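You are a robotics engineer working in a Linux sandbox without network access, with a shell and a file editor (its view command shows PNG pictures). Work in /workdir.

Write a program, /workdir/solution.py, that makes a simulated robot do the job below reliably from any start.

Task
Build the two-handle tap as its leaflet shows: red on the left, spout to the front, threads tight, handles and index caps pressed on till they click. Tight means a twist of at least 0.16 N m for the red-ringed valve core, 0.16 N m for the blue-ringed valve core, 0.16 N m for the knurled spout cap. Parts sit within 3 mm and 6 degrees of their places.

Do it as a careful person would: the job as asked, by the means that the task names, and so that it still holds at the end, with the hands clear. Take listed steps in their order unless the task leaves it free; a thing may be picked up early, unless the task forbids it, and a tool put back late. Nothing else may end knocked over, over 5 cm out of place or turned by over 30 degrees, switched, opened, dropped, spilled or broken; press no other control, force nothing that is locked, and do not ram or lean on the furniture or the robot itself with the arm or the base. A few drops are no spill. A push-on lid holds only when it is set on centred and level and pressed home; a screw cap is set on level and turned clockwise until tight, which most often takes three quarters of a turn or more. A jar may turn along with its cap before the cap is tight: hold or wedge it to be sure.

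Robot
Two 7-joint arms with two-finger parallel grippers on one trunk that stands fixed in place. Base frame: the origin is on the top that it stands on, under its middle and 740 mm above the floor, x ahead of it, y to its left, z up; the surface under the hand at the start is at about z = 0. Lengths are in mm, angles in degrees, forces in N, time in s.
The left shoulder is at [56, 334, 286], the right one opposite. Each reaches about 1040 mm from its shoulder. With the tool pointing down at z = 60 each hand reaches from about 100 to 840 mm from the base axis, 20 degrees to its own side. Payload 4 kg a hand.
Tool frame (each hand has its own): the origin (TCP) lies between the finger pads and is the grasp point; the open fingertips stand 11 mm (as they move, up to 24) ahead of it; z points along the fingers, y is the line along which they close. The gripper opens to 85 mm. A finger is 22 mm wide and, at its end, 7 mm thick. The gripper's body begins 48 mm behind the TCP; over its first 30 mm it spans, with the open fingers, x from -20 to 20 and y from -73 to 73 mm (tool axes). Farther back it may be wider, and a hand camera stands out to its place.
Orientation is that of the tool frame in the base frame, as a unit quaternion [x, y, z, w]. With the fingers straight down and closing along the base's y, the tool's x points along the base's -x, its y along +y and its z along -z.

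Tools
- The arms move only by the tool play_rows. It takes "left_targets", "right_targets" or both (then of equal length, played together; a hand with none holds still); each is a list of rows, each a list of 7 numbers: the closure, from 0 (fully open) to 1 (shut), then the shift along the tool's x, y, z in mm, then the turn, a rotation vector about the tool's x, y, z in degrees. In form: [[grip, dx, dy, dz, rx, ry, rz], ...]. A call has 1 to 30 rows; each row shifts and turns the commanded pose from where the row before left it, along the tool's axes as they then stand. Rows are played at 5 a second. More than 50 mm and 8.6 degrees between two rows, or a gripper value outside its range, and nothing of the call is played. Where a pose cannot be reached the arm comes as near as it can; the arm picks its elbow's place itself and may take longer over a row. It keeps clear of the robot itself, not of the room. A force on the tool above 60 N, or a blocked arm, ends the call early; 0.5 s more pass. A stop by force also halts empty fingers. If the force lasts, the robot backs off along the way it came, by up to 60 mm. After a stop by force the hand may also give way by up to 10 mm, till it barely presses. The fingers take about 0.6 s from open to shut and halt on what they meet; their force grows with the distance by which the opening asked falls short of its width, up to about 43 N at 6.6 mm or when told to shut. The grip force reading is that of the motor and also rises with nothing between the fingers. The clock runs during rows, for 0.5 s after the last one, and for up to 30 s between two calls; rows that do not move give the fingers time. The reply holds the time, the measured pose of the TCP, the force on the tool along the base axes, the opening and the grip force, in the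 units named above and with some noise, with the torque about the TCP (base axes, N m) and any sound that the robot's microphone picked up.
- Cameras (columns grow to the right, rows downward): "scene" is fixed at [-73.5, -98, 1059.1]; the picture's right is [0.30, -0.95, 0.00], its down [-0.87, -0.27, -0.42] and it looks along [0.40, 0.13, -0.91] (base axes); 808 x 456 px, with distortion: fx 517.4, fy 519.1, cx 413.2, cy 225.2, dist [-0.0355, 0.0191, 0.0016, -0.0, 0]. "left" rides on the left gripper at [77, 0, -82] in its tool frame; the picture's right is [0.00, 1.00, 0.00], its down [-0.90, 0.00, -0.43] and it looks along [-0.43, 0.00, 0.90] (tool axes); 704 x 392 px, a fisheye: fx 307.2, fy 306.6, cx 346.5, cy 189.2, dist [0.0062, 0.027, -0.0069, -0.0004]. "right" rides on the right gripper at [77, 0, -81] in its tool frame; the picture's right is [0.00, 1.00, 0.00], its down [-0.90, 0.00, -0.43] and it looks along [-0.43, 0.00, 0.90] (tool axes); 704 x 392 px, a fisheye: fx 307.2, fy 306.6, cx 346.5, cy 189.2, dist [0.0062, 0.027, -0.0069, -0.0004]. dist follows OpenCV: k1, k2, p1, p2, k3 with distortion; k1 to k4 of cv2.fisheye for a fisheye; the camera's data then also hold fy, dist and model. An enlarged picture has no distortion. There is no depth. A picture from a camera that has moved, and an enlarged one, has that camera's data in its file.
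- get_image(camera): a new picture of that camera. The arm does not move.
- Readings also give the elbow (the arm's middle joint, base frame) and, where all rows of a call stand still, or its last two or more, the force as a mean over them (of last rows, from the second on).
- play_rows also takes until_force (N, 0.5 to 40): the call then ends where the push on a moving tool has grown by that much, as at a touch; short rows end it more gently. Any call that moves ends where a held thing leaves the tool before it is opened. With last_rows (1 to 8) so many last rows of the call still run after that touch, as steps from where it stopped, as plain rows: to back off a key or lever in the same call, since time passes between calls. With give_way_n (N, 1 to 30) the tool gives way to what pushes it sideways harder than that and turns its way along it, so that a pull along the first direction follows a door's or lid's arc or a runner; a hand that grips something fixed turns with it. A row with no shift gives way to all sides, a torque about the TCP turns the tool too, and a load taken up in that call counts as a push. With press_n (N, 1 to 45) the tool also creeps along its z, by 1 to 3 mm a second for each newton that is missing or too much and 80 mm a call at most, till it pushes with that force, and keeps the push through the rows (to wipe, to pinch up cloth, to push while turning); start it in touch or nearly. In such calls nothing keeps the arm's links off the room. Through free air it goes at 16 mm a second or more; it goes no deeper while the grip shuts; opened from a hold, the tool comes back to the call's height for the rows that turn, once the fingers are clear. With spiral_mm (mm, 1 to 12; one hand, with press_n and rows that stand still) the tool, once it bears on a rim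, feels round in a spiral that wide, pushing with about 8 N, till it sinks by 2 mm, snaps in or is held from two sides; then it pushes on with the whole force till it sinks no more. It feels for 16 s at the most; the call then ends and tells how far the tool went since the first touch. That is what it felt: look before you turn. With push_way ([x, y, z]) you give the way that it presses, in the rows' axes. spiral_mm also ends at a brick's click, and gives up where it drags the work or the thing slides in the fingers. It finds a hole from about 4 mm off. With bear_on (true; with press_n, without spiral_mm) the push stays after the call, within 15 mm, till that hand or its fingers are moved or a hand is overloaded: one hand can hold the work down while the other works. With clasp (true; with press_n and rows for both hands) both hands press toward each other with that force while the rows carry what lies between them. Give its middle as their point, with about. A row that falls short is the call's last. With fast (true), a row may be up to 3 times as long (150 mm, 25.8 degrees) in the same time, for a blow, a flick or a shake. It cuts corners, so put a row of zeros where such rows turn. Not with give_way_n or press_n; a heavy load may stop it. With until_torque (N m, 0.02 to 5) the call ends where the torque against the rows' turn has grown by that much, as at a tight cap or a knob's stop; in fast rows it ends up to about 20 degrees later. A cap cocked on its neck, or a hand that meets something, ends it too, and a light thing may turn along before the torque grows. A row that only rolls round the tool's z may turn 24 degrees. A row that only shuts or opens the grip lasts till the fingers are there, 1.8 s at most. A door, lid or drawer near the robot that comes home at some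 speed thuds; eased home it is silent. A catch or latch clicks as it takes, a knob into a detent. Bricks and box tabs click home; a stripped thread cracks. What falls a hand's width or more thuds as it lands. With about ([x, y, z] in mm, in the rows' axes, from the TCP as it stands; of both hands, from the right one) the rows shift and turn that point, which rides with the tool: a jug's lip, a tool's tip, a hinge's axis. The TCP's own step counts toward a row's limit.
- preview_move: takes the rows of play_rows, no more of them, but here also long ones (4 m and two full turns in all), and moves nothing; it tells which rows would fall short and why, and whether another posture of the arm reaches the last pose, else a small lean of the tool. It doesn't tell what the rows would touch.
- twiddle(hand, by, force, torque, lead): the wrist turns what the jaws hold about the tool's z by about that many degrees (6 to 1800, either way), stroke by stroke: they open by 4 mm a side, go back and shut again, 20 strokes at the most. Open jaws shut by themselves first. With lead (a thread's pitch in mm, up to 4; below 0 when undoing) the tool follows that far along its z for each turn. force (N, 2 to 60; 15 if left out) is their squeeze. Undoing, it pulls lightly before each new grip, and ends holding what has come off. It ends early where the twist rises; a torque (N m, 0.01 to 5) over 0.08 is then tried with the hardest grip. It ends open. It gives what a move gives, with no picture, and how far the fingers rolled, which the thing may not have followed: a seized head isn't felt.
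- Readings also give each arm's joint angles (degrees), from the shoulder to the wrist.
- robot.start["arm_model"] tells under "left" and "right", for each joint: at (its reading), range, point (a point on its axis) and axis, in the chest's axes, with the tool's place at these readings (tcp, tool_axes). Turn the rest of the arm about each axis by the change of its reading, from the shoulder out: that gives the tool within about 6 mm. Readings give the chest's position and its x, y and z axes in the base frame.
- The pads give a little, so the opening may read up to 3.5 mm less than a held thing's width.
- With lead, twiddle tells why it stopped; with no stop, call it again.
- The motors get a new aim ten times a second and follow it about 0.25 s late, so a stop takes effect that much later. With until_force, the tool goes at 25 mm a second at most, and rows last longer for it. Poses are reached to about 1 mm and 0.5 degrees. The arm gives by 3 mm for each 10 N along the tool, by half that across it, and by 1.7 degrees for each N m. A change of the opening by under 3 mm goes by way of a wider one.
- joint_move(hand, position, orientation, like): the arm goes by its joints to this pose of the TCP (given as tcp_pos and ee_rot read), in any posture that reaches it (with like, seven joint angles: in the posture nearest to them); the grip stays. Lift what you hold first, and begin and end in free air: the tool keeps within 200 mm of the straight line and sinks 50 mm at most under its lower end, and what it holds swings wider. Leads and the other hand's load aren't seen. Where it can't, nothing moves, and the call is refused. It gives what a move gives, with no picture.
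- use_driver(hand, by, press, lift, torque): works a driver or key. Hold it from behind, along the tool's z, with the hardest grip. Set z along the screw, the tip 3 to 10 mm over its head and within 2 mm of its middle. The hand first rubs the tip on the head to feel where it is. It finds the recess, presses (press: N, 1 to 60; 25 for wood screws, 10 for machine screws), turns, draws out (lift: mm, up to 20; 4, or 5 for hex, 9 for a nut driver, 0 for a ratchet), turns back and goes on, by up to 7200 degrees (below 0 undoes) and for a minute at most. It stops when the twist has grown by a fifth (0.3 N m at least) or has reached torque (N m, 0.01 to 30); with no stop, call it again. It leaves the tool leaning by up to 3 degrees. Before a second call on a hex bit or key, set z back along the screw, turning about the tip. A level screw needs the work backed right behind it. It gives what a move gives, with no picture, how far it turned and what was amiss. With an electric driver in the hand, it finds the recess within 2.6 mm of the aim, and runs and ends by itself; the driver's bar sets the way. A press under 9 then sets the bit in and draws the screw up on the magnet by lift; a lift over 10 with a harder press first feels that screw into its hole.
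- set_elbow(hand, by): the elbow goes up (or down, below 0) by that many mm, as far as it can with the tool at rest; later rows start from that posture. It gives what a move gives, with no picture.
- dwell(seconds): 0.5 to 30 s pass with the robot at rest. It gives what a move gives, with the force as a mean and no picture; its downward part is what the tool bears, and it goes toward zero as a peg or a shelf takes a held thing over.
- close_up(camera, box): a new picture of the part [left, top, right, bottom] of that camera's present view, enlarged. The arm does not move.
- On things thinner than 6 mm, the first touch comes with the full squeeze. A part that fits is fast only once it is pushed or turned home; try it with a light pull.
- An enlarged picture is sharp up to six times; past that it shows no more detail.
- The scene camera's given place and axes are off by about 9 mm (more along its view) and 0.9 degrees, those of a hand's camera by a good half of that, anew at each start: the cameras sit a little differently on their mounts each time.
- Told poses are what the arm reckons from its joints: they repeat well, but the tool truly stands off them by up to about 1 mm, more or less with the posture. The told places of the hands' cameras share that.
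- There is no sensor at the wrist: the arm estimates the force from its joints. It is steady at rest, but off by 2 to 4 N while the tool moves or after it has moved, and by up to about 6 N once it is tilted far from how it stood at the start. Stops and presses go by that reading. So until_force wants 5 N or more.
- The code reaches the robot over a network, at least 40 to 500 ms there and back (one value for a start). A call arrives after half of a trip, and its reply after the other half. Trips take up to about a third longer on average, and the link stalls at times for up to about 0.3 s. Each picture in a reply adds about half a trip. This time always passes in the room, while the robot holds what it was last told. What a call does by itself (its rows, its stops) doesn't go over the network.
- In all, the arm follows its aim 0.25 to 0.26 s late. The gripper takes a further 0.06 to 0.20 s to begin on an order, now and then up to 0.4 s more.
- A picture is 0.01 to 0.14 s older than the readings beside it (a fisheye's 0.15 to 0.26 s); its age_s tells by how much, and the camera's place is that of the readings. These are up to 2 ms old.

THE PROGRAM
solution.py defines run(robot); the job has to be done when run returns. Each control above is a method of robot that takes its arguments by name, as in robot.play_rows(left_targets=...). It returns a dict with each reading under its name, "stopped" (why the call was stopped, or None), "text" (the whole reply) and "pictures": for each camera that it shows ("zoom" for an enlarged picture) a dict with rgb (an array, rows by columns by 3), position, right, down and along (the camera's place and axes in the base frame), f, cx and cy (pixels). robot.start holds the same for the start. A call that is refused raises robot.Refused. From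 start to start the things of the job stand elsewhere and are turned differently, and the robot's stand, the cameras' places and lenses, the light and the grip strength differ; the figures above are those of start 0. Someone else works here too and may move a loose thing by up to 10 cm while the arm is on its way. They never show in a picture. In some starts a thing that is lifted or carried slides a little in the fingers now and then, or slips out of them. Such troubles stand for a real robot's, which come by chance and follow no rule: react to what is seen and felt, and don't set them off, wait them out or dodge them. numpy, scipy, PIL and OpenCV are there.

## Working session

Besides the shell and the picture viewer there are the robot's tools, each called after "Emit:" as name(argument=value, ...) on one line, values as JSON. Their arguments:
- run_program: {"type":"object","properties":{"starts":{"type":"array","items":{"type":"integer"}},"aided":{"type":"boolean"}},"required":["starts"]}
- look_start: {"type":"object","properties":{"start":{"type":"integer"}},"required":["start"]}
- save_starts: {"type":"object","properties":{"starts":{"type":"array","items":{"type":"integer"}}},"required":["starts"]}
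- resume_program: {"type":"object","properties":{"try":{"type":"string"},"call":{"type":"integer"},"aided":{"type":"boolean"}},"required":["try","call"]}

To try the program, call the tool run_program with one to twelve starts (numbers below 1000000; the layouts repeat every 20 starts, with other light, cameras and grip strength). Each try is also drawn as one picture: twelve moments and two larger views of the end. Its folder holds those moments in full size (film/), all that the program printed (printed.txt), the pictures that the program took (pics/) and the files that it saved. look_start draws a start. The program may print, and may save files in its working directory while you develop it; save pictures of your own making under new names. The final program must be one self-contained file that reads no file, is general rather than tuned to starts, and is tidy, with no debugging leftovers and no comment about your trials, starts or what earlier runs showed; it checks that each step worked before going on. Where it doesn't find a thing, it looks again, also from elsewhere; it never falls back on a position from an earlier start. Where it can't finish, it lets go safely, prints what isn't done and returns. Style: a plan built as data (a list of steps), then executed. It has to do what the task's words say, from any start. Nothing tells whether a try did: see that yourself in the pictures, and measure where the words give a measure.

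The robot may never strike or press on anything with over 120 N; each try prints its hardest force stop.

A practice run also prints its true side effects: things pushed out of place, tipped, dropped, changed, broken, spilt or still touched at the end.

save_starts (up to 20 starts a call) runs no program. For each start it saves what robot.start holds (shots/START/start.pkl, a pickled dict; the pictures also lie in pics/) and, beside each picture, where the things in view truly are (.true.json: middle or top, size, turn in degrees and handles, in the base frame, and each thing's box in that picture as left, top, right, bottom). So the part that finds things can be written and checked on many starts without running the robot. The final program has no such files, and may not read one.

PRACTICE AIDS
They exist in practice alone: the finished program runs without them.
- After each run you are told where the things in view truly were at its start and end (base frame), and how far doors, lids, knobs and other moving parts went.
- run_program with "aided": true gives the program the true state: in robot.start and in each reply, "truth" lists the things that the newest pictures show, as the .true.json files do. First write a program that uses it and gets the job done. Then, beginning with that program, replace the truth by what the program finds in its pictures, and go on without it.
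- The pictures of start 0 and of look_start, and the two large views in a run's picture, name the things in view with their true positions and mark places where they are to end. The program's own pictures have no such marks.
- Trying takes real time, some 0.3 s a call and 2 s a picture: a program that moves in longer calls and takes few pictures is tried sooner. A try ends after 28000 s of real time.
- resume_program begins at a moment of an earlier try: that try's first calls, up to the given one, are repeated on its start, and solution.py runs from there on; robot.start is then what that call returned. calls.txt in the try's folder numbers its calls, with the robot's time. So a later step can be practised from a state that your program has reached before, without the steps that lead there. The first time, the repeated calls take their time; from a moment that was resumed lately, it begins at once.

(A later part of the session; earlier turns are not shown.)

```bash
cd /workdir && ls -la src dev && wc -l src/*
```

```text
Truth finals: seat 44-58, core 58-104 (thread starts at foot 62.7, pitch 1.5, ~1050deg; twiddle 65s/call; text 'stopped: the twist at the wrist rose to the torque asked for'; torque 0.3 no crack), shroud 44-88. Calibration needs TCP xy baseline (else yaw unobservable). Arm hunts +-1mm between calls -> take tool place from picture's camera position.
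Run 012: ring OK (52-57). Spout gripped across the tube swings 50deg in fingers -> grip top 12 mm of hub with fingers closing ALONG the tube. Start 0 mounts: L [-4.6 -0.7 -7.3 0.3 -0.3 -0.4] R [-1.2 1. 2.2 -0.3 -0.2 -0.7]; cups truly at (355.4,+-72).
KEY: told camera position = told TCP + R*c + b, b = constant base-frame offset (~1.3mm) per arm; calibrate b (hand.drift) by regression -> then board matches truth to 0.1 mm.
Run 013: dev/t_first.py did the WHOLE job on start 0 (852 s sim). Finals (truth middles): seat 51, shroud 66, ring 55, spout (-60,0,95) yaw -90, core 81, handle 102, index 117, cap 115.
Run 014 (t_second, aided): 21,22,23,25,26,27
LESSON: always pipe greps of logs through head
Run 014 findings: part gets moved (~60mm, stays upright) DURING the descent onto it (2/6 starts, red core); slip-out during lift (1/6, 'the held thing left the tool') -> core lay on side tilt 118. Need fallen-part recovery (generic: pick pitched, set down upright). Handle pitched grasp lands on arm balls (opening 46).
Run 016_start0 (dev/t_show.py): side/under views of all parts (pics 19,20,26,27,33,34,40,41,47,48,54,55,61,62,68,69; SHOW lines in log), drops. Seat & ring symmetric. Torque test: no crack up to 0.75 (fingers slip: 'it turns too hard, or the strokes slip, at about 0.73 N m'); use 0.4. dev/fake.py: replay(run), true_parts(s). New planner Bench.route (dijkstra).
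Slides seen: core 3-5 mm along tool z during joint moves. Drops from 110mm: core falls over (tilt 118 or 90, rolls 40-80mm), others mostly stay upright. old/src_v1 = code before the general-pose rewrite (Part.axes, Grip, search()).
dev:
total 18496
drwxr-xr-x 2 agent agent    4096 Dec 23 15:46 .
drwxr-xr-x 9 agent agent    4096 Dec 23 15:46 ..
-rw-r--r-- 1 agent agent     176 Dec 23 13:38 M0.npy
-rw-r--r-- 1 agent agent     581 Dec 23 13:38 P0.pkl
-rw-r--r-- 1 agent agent 2974374 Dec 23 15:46 a.png
-rw-r--r-- 1 agent agent 5134449 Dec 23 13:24 b.png
-rw-r--r-- 1 agent agent    2274 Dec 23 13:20 base0.py
-rwxr-xr-x 1 agent agent     178 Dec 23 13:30 build.sh
-rw-r--r-- 1 agent agent     528 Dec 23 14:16 cal0.pkl
-rw-r--r-- 1 agent agent    1484 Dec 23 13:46 ev_parts.py
-rw-r--r-- 1 agent agent    1716 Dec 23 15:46 fake.py
-rw-r--r-- 1 agent agent    1794 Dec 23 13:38 geo1.py
-rw-r--r-- 1 agent agent    1818 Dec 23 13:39 geo2.py
-rw-r--r-- 1 agent agent   62546 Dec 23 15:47 lib.py
-rw-r--r-- 1 agent agent    3637 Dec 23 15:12 log.py
-rw-r--r-- 1 agent agent     718 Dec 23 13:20 mont.py
-rw-r--r-- 1 agent agent    2470 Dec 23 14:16 prof.py
-rw-r--r-- 1 agent agent 2132417 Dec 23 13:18 scenes0.png
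-rw-r--r-- 1 agent agent 2169318 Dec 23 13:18 scenes12.png
-rw-r--r-- 1 agent agent 2265264 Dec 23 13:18 scenes16.png
-rw-r--r-- 1 agent agent 2065174 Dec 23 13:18 scenes4.png
-rw-r--r-- 1 agent agent 2019280 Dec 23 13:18 scenes8.png
-rw-r--r-- 1 agent agent    1409 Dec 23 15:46 sets.py
-rw-r--r-- 1 agent agent    3140 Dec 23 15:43 show.pkl
-rw-r--r-- 1 agent agent    2717 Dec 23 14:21 t_first.py
-rw-r--r-- 1 agent agent    2263 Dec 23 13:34 t_geo.py
-rw-r--r-- 1 agent agent    4420 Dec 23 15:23 t_second.py
-rw-r--r-- 1 agent agent    4322 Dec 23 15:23 t_show.py
-rw-r--r-- 1 agent agent     489 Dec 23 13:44 t_survey.py
-rw-r--r-- 1 agent agent     927 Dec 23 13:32 util.py

src:
total 92
drwxr-xr-x 2 agent agent 4096 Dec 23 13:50 .
drwxr-xr-x 9 agent agent 4096 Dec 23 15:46 ..
-rw-r--r-- 1 agent agent 2067 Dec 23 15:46 10_head.py
-rw-r--r-- 1 agent agent 7852 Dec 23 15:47 20_shapes.py
-rw-r--r-- 1 agent agent 3292 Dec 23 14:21 30_view.py
-rw-r--r-- 1 agent agent 7397 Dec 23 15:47 35_edges.py
-rw-r--r-- 1 agent agent 1282 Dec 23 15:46 36_calib.py
-rw-r--r-- 1 agent agent 9244 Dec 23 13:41 40_find.py
-rw-r--r-- 1 agent agent 3124 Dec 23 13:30 50_kin.py
-rw-r--r-- 1 agent agent 4795 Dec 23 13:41 55_clear.py
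-rw-r--r-- 1 agent agent 7099 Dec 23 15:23 60_hand.py
-rw-r--r-- 1 agent agent 5930 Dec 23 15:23 70_bench.py
-rw-r--r-- 1 agent agent 6236 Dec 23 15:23 75_seek.py
-rw-r--r-- 1 agent agent 4228 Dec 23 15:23 80_pick.py
   80 src/10_head.py
  180 src/20_shapes.py
   69 src/30_view.py
  138 src/35_edges.py
   27 src/36_calib.py
  185 src/40_find.py
   60 src/50_kin.py
   99 src/55_clear.py
  165 src/60_hand.py
  118 src/70_bench.py
  121 src/75_seek.py
   96 src/80_pick.py
 1338 total
```

```bash
cd /workdir && cat src/10_head.py src/20_shapes.py
```

```text
"""Builds the two-handle tap of the leaflet with a two-armed robot.

Lengths are in mm, angles in degrees, places in the base frame.
"""
from dataclasses import dataclass, replace
from itertools import combinations, product

import cv2
import numpy as np
from scipy import ndimage
from scipy.optimize import least_squares
from scipy.sparse.csgraph import dijkstra
from scipy.spatial.transform import Rotation

UP = np.array([0.0, 0.0, 1.0])
UPRIGHT = np.eye(3)


class Trouble(Exception):
    """A step did not go as it should."""


# ---------------------------------------------------------------- geometry

def unit(v):
    v = np.asarray(v, float)
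    return v / np.maximum(np.linalg.norm(v, axis=-1, keepdims=True), 1e-9)


def turn(axis, angle):
    """Rotation matrices about 'x', 'y' or 'z' for an angle or an array of angles."""
    a = np.radians(np.asarray(angle, float))
    i = "xyz".index(axis)
    j, k = (i + 1) % 3, (i + 2) % 3
    m = np.zeros(a.shape + (3, 3))
    m[..., i, i] = 1
    m[..., j, j] = m[..., k, k] = np.cos(a)
    m[..., k, j], m[..., j, k] = np.sin(a), -np.sin(a)
    return m


def spin(vector):
    """The rotation matrix of a rotation vector."""
    return Rotation.from_rotvec(vector, degrees=True).as_matrix()


def heading(angle):
    return turn("z", angle)[..., 0]


def bearing(v):
    v = np.asarray(v, float)
    return np.degrees(np.arctan2(v[..., 1], v[..., 0]))


def wrap(angle, period=360.0):
    return (angle + period / 2) % period - period / 2


def angle_between(a, b):
    return float(np.degrees(np.arccos(np.clip(unit(a) @ unit(b), -1, 1))))


def at(xy, z):
    return np.array([xy[0], xy[1], z], float)


def apart(a, b):
    """The distance of two places seen from above."""
    return float(np.hypot(a[0] - b[0], a[1] - b[1]))


def hand_axes(yaw, pitch=0.0, roll=0.0):
    """Tool axes with the fingers down and the camera toward the bearing yaw.

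    A pitch above 0 leans the wrist toward the camera's side.
    """
    return turn("z", yaw) @ turn("y", pitch) @ turn("x", np.asarray(roll) + 180.0)


# ---------------------------------------------------------------- the kit

@dataclass(frozen=True, eq=False)
class Shape:
    """A turned part: outline, sharp rims and bore as (radius, height).

    limbs are balls (x, y, z, radius) that make up its tube or its arms.
    """
    outline: tuple
    rims: tuple
    bore: tuple = ((-1, 0),)
    limbs: tuple = ()

    @property
    def height(self):
        return self.outline[-1][1]

    @property
    def radius(self):
        return max(r for r, _ in self.outline)

    def contains(self, points):
        radius, z = np.hypot(points[..., 0], points[..., 1]), points[..., 2]
        outer, inner = (np.interp(z, *np.array(line).T[::-1]) for line in (self.outline, self.bore))
        inside = ((radius < outer - 0.15) & (radius > inner + 0.15)
                  & (z > 0.15) & (z < self.height - 0.15))
        for *centre, r in self.limbs:
            inside |= ((points - centre) ** 2).sum(axis=-1) < (r - 0.15) ** 2
        return inside

    def depth(self, axes):
        """How far the part reaches below its foot when it has these axes."""
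        up = axes[2]
        return max([r * np.hypot(*up[:2]) - z * up[2] for r, z in self.outline]
                   + [r - up @ centre for *centre, r in self.limbs])


def tube(line, radius):
    """Balls along a line of (x, z) points."""
    line = np.array(line, float)
    along = np.append(0, np.cumsum(np.linalg.norm(np.diff(line, axis=0), axis=1)))
    return tuple((np.interp(s, along, line[:, 0]), 0, np.interp(s, along, line[:, 1]), radius)
                 for s in np.arange(0, along[-1], 6))


SPOUT_TUBE = ((24, 22), (40, 28), (50, 39), (61, 52), (73, 64), (84, 70), (96, 70.5), (108, 66),
              (118, 56), (123, 42), (123, 16))

SEAT = Shape(((9.3, 0), (10.8, 1.4), (10.8, 12.6), (9.3, 14)),
             ((4.6, 0), (10.8, 1.4), (10.8, 5.8), (10.8, 8.2), (10.8, 12.6), (4.6, 14)), ((4.6, 0),))
CORE = Shape(((9.8, 0), (10.8, 1.2), (10.8, 12), (15.3, 12.4), (15.3, 22.5), (13.7, 24.3), (8, 24.4),
              (8, 31.8), (4, 32), (4, 44.6), (3, 45.6)),
             ((9.8, 0), (15.3, 12.4), (13.7, 24.3), (8, 31.8), (3, 45.6)))
SHROUD = Shape(((21, 0), (22, 1), (22, 4), (20, 7), (20, 37.8), (15.8, 44)),
               ((17, 1.2), (22, 1), (20, 37.8), (15.8, 44), (8.9, 44)),
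               ((18.2, 0), (17, 1.2), (17, 34), (8.9, 35)))
RING = Shape(((16.2, 0), (17, 0.8), (17, 4.2), (16.2, 5)), ((17, 0.8), (17, 4.2), (10.5, 4.2)),
             ((11.3, 0), (10.5, 0.8), (10.5, 4.2), (11.3, 5)))
HUB = Shape(((16.8, 0), (16.8, 47.5), (16.3, 48)), ((11, 0), (16.8, 0), (16.8, 47.5), (10.6, 48)),
            ((10.6, 0),), tube(SPOUT_TUBE, 8.7) + ((123, 0, 12, 12),))
CAP = Shape(((15.4, 0), (16.6, 1.3), (16.4, 14), (10.9, 19.7)),
            ((7.3, 0), (16.6, 1.3), (16.4, 14), (10.9, 19.7)), ((7.3, 0), (6.3, 1), (6.3, 11), (-1, 12)))
HANDLE = Shape(((11.5, 0), (11.5, 22.8), (10.5, 24)),
               ((5.4, 0), (11.7, 0.6), (11.5, 6), (10.5, 24), (8.3, 24), (7.4, 23)),
               ((5.4, 0), (4.2, 1.2), (4.2, 17), (7.3, 17.1), (7.3, 23), (8.5, 24)),
               tuple((*out * heading(a)[:2], 12.5, r) for a in range(0, 360, 90)
                     for out, r in ((15, 4.3), (18, 4.3), (21, 4.3), (24.5, 5.4))))
INDEX = Shape(((6.2, 0), (7, 0.8), (7, 6), (10, 6.1), (10, 14), (7, 17)),
              ((7, 0.8), (10, 6.2), (10, 14), (7, 17)))
CUP = Shape(((16, 44), (16, 69), (15, 70)), ((11.5, 68.5), (13, 70), (15, 70), (16, 69)),
            ((11.5, 68.5), (13, 70)))
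POST = Shape(((17, 44), (17, 52), (10, 52.1), (10, 103), (8.5, 104.5), (6, 104.6), (6, 113),
              (4.7, 114.5)), ((17, 52), (10, 103), (4.7, 114.5)))

HOT, MIDDLE, COLD = 72.0, 0.0, -72.0     # stations along the tap's body
LABEL_OUT, BOARD_TOP, DECK_TOP = 40.0, 25.0, 44.0
REST_TOP = 7.0


@dataclass(frozen=True)
class Grip:
    """A way to hold a part, with width between the pads.

    They bear on it at a height over its foot and at a distance (out) from its axis, and the
    fingertips stay at least tips over its foot. turns are the hand's yaws from the part's own;
    spares tell how much wider the fingers may come down.
    """
    width: float
    height: float
    tips: float
    turns: tuple = tuple(range(0, 360, 15))
    spares: tuple = (18, 9)
    out: float = 0.0
    may_lean: bool = True


@dataclass(frozen=True, eq=False)
class Kind:
    """A kind of part. It is fitted with the first of its grips.

    bands tell how it looks from above: (tint, height, inner radius, outer radius, the share that
    is enough). stuff is the tint that shows however it lies, and falls are the ways in which it
    can lie, as turns about its own axes.
    """
    name: str
    shape: Shape
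    grips: tuple
    bands: tuple
    falls: tuple
    tint: str = "pale"
    stuff: str = "pale"


def coloured_kinds(tint):
    between_arms = (45, 135, 225, 315)
    return (
        Kind(f"{tint}-ringed valve core", CORE, (Grip(30.5, 17, 9),),
             ((tint, 24, 9, 12.5, 0.7), ("brass", 33, 0, 6, 0.7), ("wood", 0, 27, 33, 0.4)),
             (("y", 68), ("y", 90), ("y", 118)), tint, "brass"),
        Kind(f"{tint}-ringed cross handle", HANDLE,
             (Grip(32, 12.5, 3, between_arms, may_lean=False),
              *(Grip(46.5, 12.5, 1, between_arms, out=out) for out in (-17.5, 17.5))),
             ((tint, 16, 14.5, 18.5, 0.25), ("plain", 24, 0, 10, 0.7),
              ("not " + tint, 24, 0, 8, 0.95), ("wood", 0, 36, 42, 0.4)), (("y", 180),), tint, tint),
        Kind(f"{tint} index cap", INDEX, (Grip(20, 11, 7.5),),
             ((tint, 15, 0, 4, 0.9), (tint, 14, 4, 8.5, 0.9), ("not " + tint, 11, 13, 17, 0.9),
              ("wood", 0, 18, 24, 0.4)), (("y", 60), ("y", 90), ("y", 180)), tint, tint))


VALVE_SEAT = Kind("valve seat", SEAT, (Grip(21.6, 9, 5),),
                  (("white", 14, 6, 9, 0.9), ("not white", 14, 0, 3, 0.8),
                   ("not pale", 9, 14, 18, 0.75), ("wood", 0, 18, 24, 0.4)), (("y", 90),))
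CHROME_SHROUD = Kind("chrome shroud", SHROUD, (Grip(40, 24, 14),),
                     (("pale", 44, 10.5, 15, 0.85), ("plain", 41, 16.5, 19, 0.7),
                      ("dark", 44, 0, 7, 0.8), ("wood", 0, 34, 40, 0.4)), (("y", 93), ("y", 180)))
SLIDE_RING = Kind("slide ring", RING,
                  (Grip(34, 2.5, -2, (-36, -18, 0, 18, 36, 144, 162, 180, 198, 216)),),
                  (("white", 12, 12, 15.5, 0.9), ("not pale", 12, 0, 8, 0.9),
                   ("not pale", 10, 19.5, 23, 0.9), ("wood", 0, 40, 46, 0.4)), ())
SPOUT = Kind("swivel spout", HUB, (Grip(34, 42, 34.5, (90, 270), (9,)),),
             (("pale", 48, 12, 15.5, 0.85), ("not white", 48, 0, 7, 0.6),
              ("not pale", 48, 20, 24, 0.65), ("wood", 0, 32, 38, 0.3)), (("x", 92), ("x", -92)))
SPOUT_CAP = Kind("knurled spout cap", CAP, (Grip(32.6, 8, 2),),
                 (("pale", 20, 0, 4, 0.9), ("pale", 20, 4, 9, 0.9), ("plain", 18, 10.5, 14.5, 0.75),
                  ("not pale", 12, 19, 23, 0.8), ("wood", 0, 25, 31, 0.4)), (("y", 90), ("y", 180)))
RED_CORE, RED_HANDLE, RED_INDEX = coloured_kinds("red")
BLUE_CORE, BLUE_HANDLE, BLUE_INDEX = coloured_kinds("blue")


@dataclass(eq=False)
class Part:
    """A part where it is. Its z is its axis, its x runs along its tube, an arm or its rest."""
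    kind: Kind
    foot: np.ndarray
    axes: np.ndarray
    score: float = 1.0

    @property
    def yaw(self):
        return bearing(self.axes[:, 0])

    @property
    def tilt(self):
        return angle_between(self.axes[:, 2], UP)

    @property
    def middle(self):
        return self.foot + self.axes[:, 2] * self.kind.shape.height / 2


@dataclass
class Board:
    """The tap's body; yaw is the bearing of its back."""
    middle: np.ndarray
    yaw: float

    def place(self, station, z=0.0):
        return self.middle + station * heading(self.yaw + 90) + z * UP
```

```bash
cd /workdir && cat src/30_view.py src/35_edges.py src/36_calib.py src/40_find.py
```

```text
# ---------------------------------------------------------------- pictures

class View:
    """A picture with its camera.

    mount corrects the camera's told place and axes in its own frame, drift in the base frame.
    """

    def __init__(self, picture, mount=None, drift=0.0):
        self.picture = picture
        self.rgb = np.ascontiguousarray(picture["rgb"])
        self.size = np.array(self.rgb.shape[1::-1])
        self.focal = np.array([picture["f"], picture.get("fy", picture["f"])], float)
        self.middle = np.array([picture["cx"], picture["cy"]], float)
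        self.model = picture.get("model")
        self.dist = np.asarray(picture.get("dist", ()), float)
        told = np.array([picture["right"], picture["down"], picture["along"]], float).T
        told = Rotation.from_matrix(told).as_matrix()
        mount = np.zeros(6) if mount is None else mount
        self.origin = np.asarray(picture["position"], float) + told @ mount[:3] - drift
        self.axes = told @ spin(mount[3:])

    def project(self, points):
        """Pixels of points; those that the lens does not take in lie far outside."""
        v = (np.asarray(points, float) - self.origin) @ self.axes
        across = np.maximum(np.hypot(v[..., 0], v[..., 1]), 1e-9)
        off_axis = np.arctan2(across, v[..., 2])
        if self.model == "fisheye":
            bent = off_axis * np.polyval([*self.dist[::-1], 1], off_axis ** 2)
            xy = v[..., :2] * (bent / across)[..., None]
        else:
            xy = v[..., :2] / np.maximum(v[..., 2:], 1e-3)
            if self.dist.size:
                k1, k2, p1, p2, k3 = self.dist
                x, y = np.clip(xy[..., 0], -2, 2), np.clip(xy[..., 1], -2, 2)
                rr = x * x + y * y
                grow = 1 + rr * (k1 + rr * (k2 + rr * k3))
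                xy = np.stack([x * grow + 2 * p1 * x * y + p2 * (rr + 2 * x * x),
                               y * grow + 2 * p2 * x * y + p1 * (rr + 2 * y * y)], -1)
        return np.where((off_axis < 1.08)[..., None], xy * self.focal + self.middle, -1e4)

    def rays(self, pixels):
        """Unit directions of pixels."""
        xy = (np.asarray(pixels, float) - self.middle) / self.focal
        if self.dist.size:
            undo = cv2.fisheye.undistortPoints if self.model == "fisheye" else cv2.undistortPoints
            xy = undo(xy.reshape(-1, 1, 2), np.eye(3), self.dist).reshape(xy.shape)
        return unit(np.concatenate([xy, np.ones_like(xy[..., :1])], -1) @ self.axes.T)

    def on_level(self, pixels, z):
        """Where the rays of pixels meet the height z."""
        d = self.rays(pixels)
        return self.origin + d * ((z - self.origin[2]) / np.minimum(d[..., 2:], -1e-3))

    def shows(self, points, margin=0):
        uv = self.project(points)
        return np.all((uv >= margin) & (uv <= self.size - 1 - margin), axis=-1)

    def scale(self, point):
        """Pixels for each mm at a point."""
        side = unit(np.cross(np.asarray(point) - self.origin, self.axes[:, 1]))
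        return float(np.linalg.norm(self.project(point + side) - self.project(point)))


def sample(image, pixels):
    """The image at pixels given as an array (rows, columns, 2)."""
    return cv2.remap(image, np.asarray(pixels, np.float32), None, cv2.INTER_LINEAR)


# ---------------------------------------------------------------- fitting shapes to edges

def model_edges(shape, eye):
    """Points and tangents on a shape's rims, flanks and limbs as seen from an eye in its frame."""
    ring = heading(np.arange(0, 360, 5))
    pieces = [(ring * r + UP * z, np.cross(UP, ring)) for r, z in shape.rims]
    away = np.hypot(*eye[:2])
    for (r, bottom), (_, top) in zip(shape.outline, shape.outline[1:]):
        if top - bottom > 6.5 and away > r + 0.3 * abs(eye[2]):
            line = np.outer(np.arange(bottom + 1, top, 1.5), UP)
            for side in np.degrees(np.arccos(r / away)) * np.array([-1, 1]):
                pieces.append((line + r * heading(bearing(eye) + side), UP + 0 * line))
    for *centre, r in shape.limbs:
        sight = unit(eye - centre)
        across = unit(np.cross(sight, np.eye(3)[np.abs(sight).argmin()]))
        spokes = ring[::3] @ [across, np.cross(sight, across), sight]
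        pieces.append((centre + r * spokes, np.cross(sight, spokes)))
    return [np.vstack(column) for column in zip(*pieces)]


def shown_edges(view, shape, foot, axes, hidden):
    """The shape's edge points that show in a view, with their pixels and normals there."""
    eye = (view.origin - foot) @ axes
    points, tangents = model_edges(shape, eye)
    way = points + unit(eye - points) * (0.25 * np.arange(17) ** 2)[:, None, None]
    keep = ~shape.contains(way).any(axis=0) & view.shows(foot + points @ axes.T, 3)
    if hidden:
        keep &= ~hidden(foot + way @ axes.T).any(axis=0)
    places = foot + points[keep] @ axes.T
    pixels = view.project(places)
    along = unit(view.project(places + 0.1 * tangents[keep] @ axes.T) - pixels)
    return points[keep], pixels, along[:, ::-1] * [1, -1]


def edge_field(view, shrink):
    """The doubled direction of the edges in a shrunk view; its length is 1 at a clear edge."""
    small = cv2.resize(view.rgb, None, fx=shrink, fy=shrink, interpolation=cv2.INTER_AREA)
    small = cv2.GaussianBlur(small.astype(np.float32), (0, 0), 0.7)
    gx, gy = (cv2.Sobel(small, -1, dx, 1 - dx, scale=0.125) for dx in (1, 0))
    doubled = np.stack([gx * gx - gy * gy, 2 * gx * gy], -1).sum(axis=2)
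    return doubled / ((gx * gx + gy * gy).sum(axis=2, keepdims=True) + 100)


def spread_over(reach, step, *directions):
    """Shifts by up to reach along each of some directions."""
    line = step * np.arange(-round(reach / step), round(reach / step) + 1)
    return np.array(list(product(line, repeat=len(directions)))) @ np.array(directions, float)


def search(views, shape, poses, shifts, hidden=None, detail=2.5):
    """For each pose (foot, axes), the shift that matches the edges best; the best pose first."""
    shrinks = [min(1.0, detail / max(view.scale(poses[0][0]), 1)) for view in views]
    fields = [edge_field(view, shrink) for view, shrink in zip(views, shrinks)]
    found = []
    for foot, axes in poses:
        scores, count = np.zeros(len(shifts)), 50
        for view, shrink, field in zip(views, shrinks, fields):
            points, pixels, normals = shown_edges(view, shape, foot, axes, hidden)
            if len(points):
                centre = foot + axes @ points.mean(axis=0)
                moves = view.project(centre + shifts) - view.project(centre)
                seen = sample(field, np.float32(moves * shrink)[:, None]
                              + np.float32((pixels + 0.5) * shrink - 0.5))
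                doubled = np.float32(heading(2 * bearing(normals))[:, :2])
                scores += seen.reshape(len(shifts), -1) @ doubled.ravel()
                count += len(points)
        found.append((scores.max() / count, foot + shifts[scores.argmax()], axes))
    return [pose[1:] for pose in sorted(found, key=lambda pose: -pose[0])]


def trace_edges(view, shape, foot, axes, window, hidden):
    """The sharpest edge within window (mm) of each edge point, and how many points were sought."""
    points, pixels, normals = shown_edges(view, shape, foot, axes, hidden)
    if not len(points):
        return points, pixels, normals, 0
    half = max(2.0, window * view.scale(foot + axes @ points.mean(axis=0)))
    steps = np.arange(-np.ceil(half) - 2, np.ceil(half) + 2.1, 0.5)
    lines = sample(view.rgb, pixels[:, None] + normals[:, None] * steps[:, None]).astype(float)
    slope = np.linalg.norm(ndimage.gaussian_filter1d(lines, 2.0, axis=1, order=1), axis=2) * 2
    peaks = (slope == ndimage.maximum_filter1d(slope, 3, axis=1)) & (np.abs(steps) <= half)
    best = (np.sqrt(slope) * peaks * np.exp(-0.7 * (steps / half) ** 2)).argmax(axis=1)
    rows = np.arange(len(best))
    before, peak, after = (slope[rows, best + k] for k in (-1, 0, 1))
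    shift = steps[best] + 0.25 * (after - before) / np.maximum(2 * peak - before - after, 1e-6)
    keep = peaks[rows, best] & (peak > 4)
    return points[keep], (pixels + normals * shift[:, None])[keep], normals[keep], len(points)


@dataclass
class Fit:
    """A shape's pose, and the share of its edges that was found there."""
    foot: np.ndarray
    axes: np.ndarray
    quality: float


def refine(views, shape, pose, spreads, hidden=None, start=0.0):
    """Fits the numbers of pose(numbers) -> (foot, axes), which may stray from 0 by spreads."""
    def misses(numbers):
        foot, axes = pose(numbers)
        return np.concatenate([((view.project(foot + points @ axes.T) - pixels) * normals).sum(axis=1)
                               for view, (points, pixels, normals, _) in zip(views, traces)])

    numbers = start + np.zeros(len(spreads))
    for window in (1.2, 0.7, 0.4):
        traces = [trace_edges(view, shape, *pose(numbers), window, hidden) for view in views]
        if len(misses(numbers)) < 20:
            return Fit(*pose(numbers), 0.0)
        numbers = least_squares(lambda n: np.append(misses(n), n / spreads), numbers,
                                loss="soft_l1", f_scale=0.4, max_nfev=15).x
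    foot, axes = pose(numbers)
    near = np.abs(misses(numbers)) < max(0.8, 0.25 * views[0].scale(foot))
    return Fit(foot, axes, near.sum() / sum(trace[3] for trace in traces))


def fit_resting(views, shape, foot, axes, reach, hidden=None):
    """Finds a shape that rests as in this pose, within reach of it and perhaps turned a little."""
    shifts = spread_over(reach, 0.7, *np.eye(3)[:2])
    foot, axes = search(views, shape, [(foot, axes)], shifts, hidden)[0]
    return refine(views, shape, lambda n: (foot + at(n, 0), turn("z", n[2]) @ axes), (10, 10, 10),
                  hidden)


def fit_held(view, shape, foot, axes, pivot, tool, hidden):
    """Finds a shape between the pads, where it may have slid, or leant over about pivot."""
    def shifted(n):
        lean = spin(n[3] * tool[:, 1])
        return pivot + tool @ n[:3] + lean @ (foot - pivot), lean @ axes

    poses = [shifted(np.array([x, 0, 0, lean])) for x in range(-9, 10, 3) for lean in (-20, -9, 0, 9, 20)]
    starts = [np.zeros(4)]
    for place, turned in search([view], shape, poses, spread_over(14, 0.5, tool[:, 2]), hidden)[:3]:
        lean = Rotation.from_matrix(turned @ axes.T).as_rotvec(degrees=True) @ tool[:, 1]
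        starts.append(np.append((place - shifted(np.array([0, 0, 0, lean]))[0]) @ tool, lean))
    fits = [refine([view], shape, shifted, SPR, hidden, start) for start in starts]
    return max(fits, key=lambda fit: fit.quality + 0.08 * (fit is fits[0]))


def solve_mount(pictures, mount, board, reach):
    """The camera's mount and the tap's body that together explain pictures of the body.

    Also gives how far (mm) the cups and the post were seen from their places at the worst.
    """
    sights = []
    for picture, (shape, station) in product(pictures, ((CUP, HOT), (POST, MIDDLE), (CUP, COLD))):
        view = View(picture, mount)
        fit = fit_resting([view], shape, board.place(station), UPRIGHT, reach)
        if fit.quality > 0.3:
            z = np.mean(shape.rims, axis=0)[1]
            sights.append((picture, station, z, view.project(fit.foot + z * UP)))
    if len(sights) < 2 * len(pictures):
        raise Trouble("the cups and the post do not show clearly")

    def misses(numbers):
        body = Board(at(numbers[6:8], 0), numbers[8])
        return np.concatenate([
            (View(picture, numbers[:6]).on_level(pixel, z) - body.place(station))[:2]
            for picture, station, z, pixel in sights])

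    numbers = least_squares(
        lambda n: np.append(misses(n), n[:6] / [25, 25, 25, 2.5, 2.5, 2.5]),
        [*mount, *board.middle[:2], board.yaw], loss="soft_l1", f_scale=0.3, max_nfev=30).x
    return numbers[:6], Board(at(numbers[6:8], 0), numbers[8]), np.abs(misses(numbers)).max()


# ---------------------------------------------------------------- finding things by colour

def ramp(value, zero, one):
    return np.clip((value - zero) / (one - zero), 0, 1)


def tints(view):
    """Soft masks of the colours in a view, judged against the table's wood in it."""
    r, g, b = cv2.split(np.log(cv2.GaussianBlur(view.rgb.astype(np.float32), (0, 0), 0.7) + 8))
    woody = ((r - g > 0.03) & (r - g < 0.3) & (g - b > 0.15) & (g - b < 0.6)
             & (g - b > r - g) & (g > 4.5))
    if woody.sum() < 100:
        raise Trouble("the table does not show in the picture")
    redness = r - g - np.median((r - g)[woody]) + 0.13
    wood_yellow = np.median((g - b)[woody])
    yellowness = g - b - (0.3 * wood_yellow - 0.04)
    light = np.exp(g - np.median(g[woody]))
    warmth = yellowness / (0.7 * wood_yellow + 0.04)
    plain = ramp(warmth, 0.62, 0.42) * ramp(yellowness, -0.3, -0.2) * ramp(redness, 0.25, 0.15)
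    masks = {
        "plain": plain,
        "pale": plain * ramp(light, 0.35, 0.55),
        "white": plain * ramp(light, 0.95, 1.1),
        "dark": ramp(light, 0.7, 0.5),
        "wood": (ramp(warmth, 0.42, 0.62) * ramp(yellowness, 0.65, 0.5)
                 * ramp(redness, 0.33, 0.25) * ramp(light, 0.3, 0.45)),
        "brown": (ramp(redness, 0.2, 0.28) * ramp(redness, 0.75, 0.6)
                  * ramp(yellowness - redness, 0.2, 0.1) * ramp(light, 0.9, 0.75)),
        "brass": ramp(yellowness, 0.42, 0.6) * ramp(redness - yellowness, 0.1, -0.1),
        "red": ramp(redness, 0.45, 0.7) * ramp(redness - yellowness, 0.1, 0.35),
        "blue": ramp(redness + yellowness, -0.25, -0.55),
    }
    masks.update({"not " + name: 1 - mask for name, mask in masks.items()})
    return {name: mask.astype(np.float32) for name, mask in masks.items()}


class TableMap:
    """A grid over the table on which views are laid flat."""

    def __init__(self, low, high, step):
        self.step = step
        self.x, self.y = (np.arange(low[k], high[k], step) for k in (0, 1))
        self.xy = np.stack(np.meshgrid(self.x, self.y, indexing="ij"), -1)

    def flatten(self, view, mask, z):
        """The mask of an enlarged view at the height z."""
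        cells = np.float32([(0, 0), (100, 0), (100, 100), (0, 100)])
        places = view.on_level(cells + view.size / 2, z)[:, :2]
        grid = np.float32((places - self.xy[0, 0]) / self.step)[:, ::-1]
        warp = cv2.getPerspectiveTransform(np.float32(cells + view.size / 2), grid.copy())
        return cv2.warpPerspective(mask, warp, (len(self.y), len(self.x)))

    def band_share(self, flat, inner, outer):
        offsets = np.arange(-np.ceil(outer / self.step), np.ceil(outer / self.step) + 1) * self.step
        radius = np.hypot(*np.meshgrid(offsets, offsets))
        kernel = ((radius >= inner) & (radius <= outer)).astype(np.float32)
        return cv2.filter2D(flat, -1, kernel / kernel.sum(), borderType=cv2.BORDER_CONSTANT)


def around(view, mask, foot, marks):
    """The mask at marks (radius, height) about a foot, for each whole degree of bearing."""
    marks = np.array(marks, float)
    points = foot + heading(np.arange(360))[:, None] * marks[:, :1] + UP * marks[:, 1:]
    return sample(mask, view.project(points))


def folded_bearing(values, fold):
    """The bearing of a pattern that repeats fold times in a turn, and how clear it is."""
    wave = (values.mean(axis=1) * np.exp(1j * fold * np.radians(np.arange(360)))).sum()
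    return np.degrees(np.angle(wave)) / fold, abs(wave) / (values.mean(axis=1).sum() + 1e-6)


def tube_bearing(view, masks, foot):
    """The bearing of the spout's tube over the table, and how much of the tube shows."""
    along = around(view, masks["plain"], foot, SPOUT_TUBE[1:7])
    best = np.zeros(360)
    for k, (radius, _) in enumerate(SPOUT_TUBE[1:7]):
        half = int(np.degrees(7 / radius))
        line = ndimage.uniform_filter1d(along[:, k], 2 * half + 1, mode="wrap")
        best += line - (np.roll(line, 2 * half + 2) + np.roll(line, -2 * half - 2)) / 2
    return float(best.argmax()), best.max() / along.shape[1]


def describe(view, masks, part):
    """Sets a part's yaw from a view; gives how well its tube, arms or rest show (0 to 1)."""
    if part.kind is SPOUT:
        part.yaw, share = tube_bearing(view, masks, part.foot)
        return ramp(share, 0.2, 0.45)
    if part.kind.shape is HANDLE:
        bands = around(view, masks[part.kind.tint], part.foot, ((15.5, 16), (16.5, 16), (17.5, 16)))
        part.yaw, clear = folded_bearing(bands, 4)
        return ramp(clear, 0.15, 0.45)
    if part.kind is SLIDE_RING:
        rest = around(view, masks["brown"], at(part.foot, 0), ((24, 2), (26, 2)))
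        part.yaw, _ = folded_bearing(rest, 2)
        on_rest = rest.mean() > 0.25
        part.foot = at(part.foot, REST_TOP if on_rest else 0)
        return 1.0 if on_rest else 0.7
    return 1.0


def spot_parts(view, kinds):
    """Everything in an enlarged view that looks like an upright part of these kinds."""
    masks = tints(view)
    corners = view.on_level(np.array(list(product((0, 1), (0, 1)))) * view.size, 20)[:, :2]
    table = TableMap(np.maximum(corners.min(0), -800), np.minimum(corners.max(0), 800), 1.25)
    found = []
    for kind in kinds:
        score = 1
        for tint, z, inner, outer, enough in kind.bands:
            share = table.band_share(table.flatten(view, masks[tint], z), inner, outer)
            score = score * (0.95 * ramp(share, 0.35 * enough, enough) + 0.05 * share)
        peaks = (score == ndimage.maximum_filter(score, 21)) & (score > 0.25)
        for i, j in np.argwhere(peaks):
            near = np.s_[max(i - 4, 0):i + 5, max(j - 4, 0):j + 5]
            weight = np.maximum(score[near] - 0.7 * score[i, j], 0)[..., None]
            part = Part(kind, at((table.xy[near] * weight).sum(axis=(0, 1)) / weight.sum(), 0))
            part.score = float(score[i, j] * describe(view, masks, part))
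            found.append(part)
    return [part for part in found if part.score > 0.25]


def spot_board(view):
    """The tap's body by its brass, its bright deck and its labels; and how well it matches."""
    masks = {name: cv2.GaussianBlur(mask, (0, 0), 1.0) for name, mask in tints(view).items()}
    marks = {
        "brass": [(0, 0, 60), (0, 0, 85), (0, 0, 110)]
        + [(x, s + y, 69) for s in (HOT, COLD) for x, y in ((14, 0), (-14, 0), (0, 14), (0, -14))],
        "plain": [(x, y, 43) for x in (-20, 20) for y in (-40, 40)],
        "brown": [(0, 116, BOARD_TOP), (0, -116, BOARD_TOP), (43, 0, BOARD_TOP), (-43, 0, BOARD_TOP)],
        "red": [(-LABEL_OUT - 3, HOT + y, BOARD_TOP) for y in (-21, 21)],
        "blue": [(-LABEL_OUT - 3, COLD + y, BOARD_TOP) for y in (-22, 22)],
    }
    pixels = np.argwhere(masks["brass"] > 0.5)[:, ::-1]
    middles = np.unique(np.round(view.on_level(pixels, 85)[:, :2] / 3), axis=0)[:8000] * 3
    best = (0.0, None)
    for yaw in range(-180, 180, 2) if len(middles) else ():
        score = 1
        for tint, points in marks.items():
            points = np.pad(middles, ((0, 0), (0, 1)))[:, None] + np.array(points) @ turn("z", yaw).T
            share = sample(masks[tint], view.project(points)).mean(axis=1)
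            score = score * (share ** 3 if tint == "brass" else 0.2 + 0.8 * share)
        if score.max() > best[0]:
            best = (float(score.max()), Board(at(middles[score.argmax()], 0), float(yaw)))
    return best


@dataclass
class Room:
    """The table's corners (walls stand at its back and left) and the leaflet's lower edge."""
    low: np.ndarray
    high: np.ndarray
    leaflet: np.ndarray
    leaflet_yaw: float


def spot_room(views):
    """Measures the table and the leaflet in enlarged views that together cover the table."""
    table = TableMap((-250, -800), (950, 800), 2.0)
    wood = paper = seen = 0
    for view in views:
        masks = tints(view)
        wood = np.maximum(wood, table.flatten(view, masks["wood"], 0))
        paper = paper + table.flatten(view, masks["pale"], 2)
        seen = seen + table.flatten(view, np.ones_like(masks["wood"]), 2)
    paper = paper / np.maximum(seen, 1)
    patches, _ = ndimage.label(ndimage.binary_opening(wood > 0.5, np.ones((7, 7))))
    top = patches == 1 + np.bincount(patches.ravel(), minlength=2)[1:].argmax()
    xs, ys = table.x[top.sum(axis=1) > 40], table.y[top.sum(axis=0) > 60]
    if not len(xs) or not len(ys):
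        raise Trouble("the table was not found")
    offsets = np.stack(np.meshgrid(np.arange(-100, 101, 2.0), np.arange(-230, 231, 2.0),
                                   indexing="ij"), -1)
    best = (-np.inf, None, 0)
    for yaw in range(-20, 21):
        depth, side = np.moveaxis(offsets @ turn("z", yaw)[:2, :2], -1, 0)
        sheet = (depth >= 0) & (depth < 8) & (abs(side) < 210)
        border = (depth > -8) & (depth < 8) & (abs(side) < 222) & ~sheet
        score = (cv2.filter2D(paper - wood, -1, np.float32(sheet) - np.float32(border))
                 * (table.x[:, None] > 200) * (table.x[:, None] < xs[-1] - 100))
        if score.max() > best[0]:
            best = (score.max(), table.xy.reshape(-1, 2)[score.argmax()], yaw)
    return Room(np.array([xs[0], ys[0]]), np.array([xs[-1], ys[-1]]), at(best[1], 0), best[2])
```

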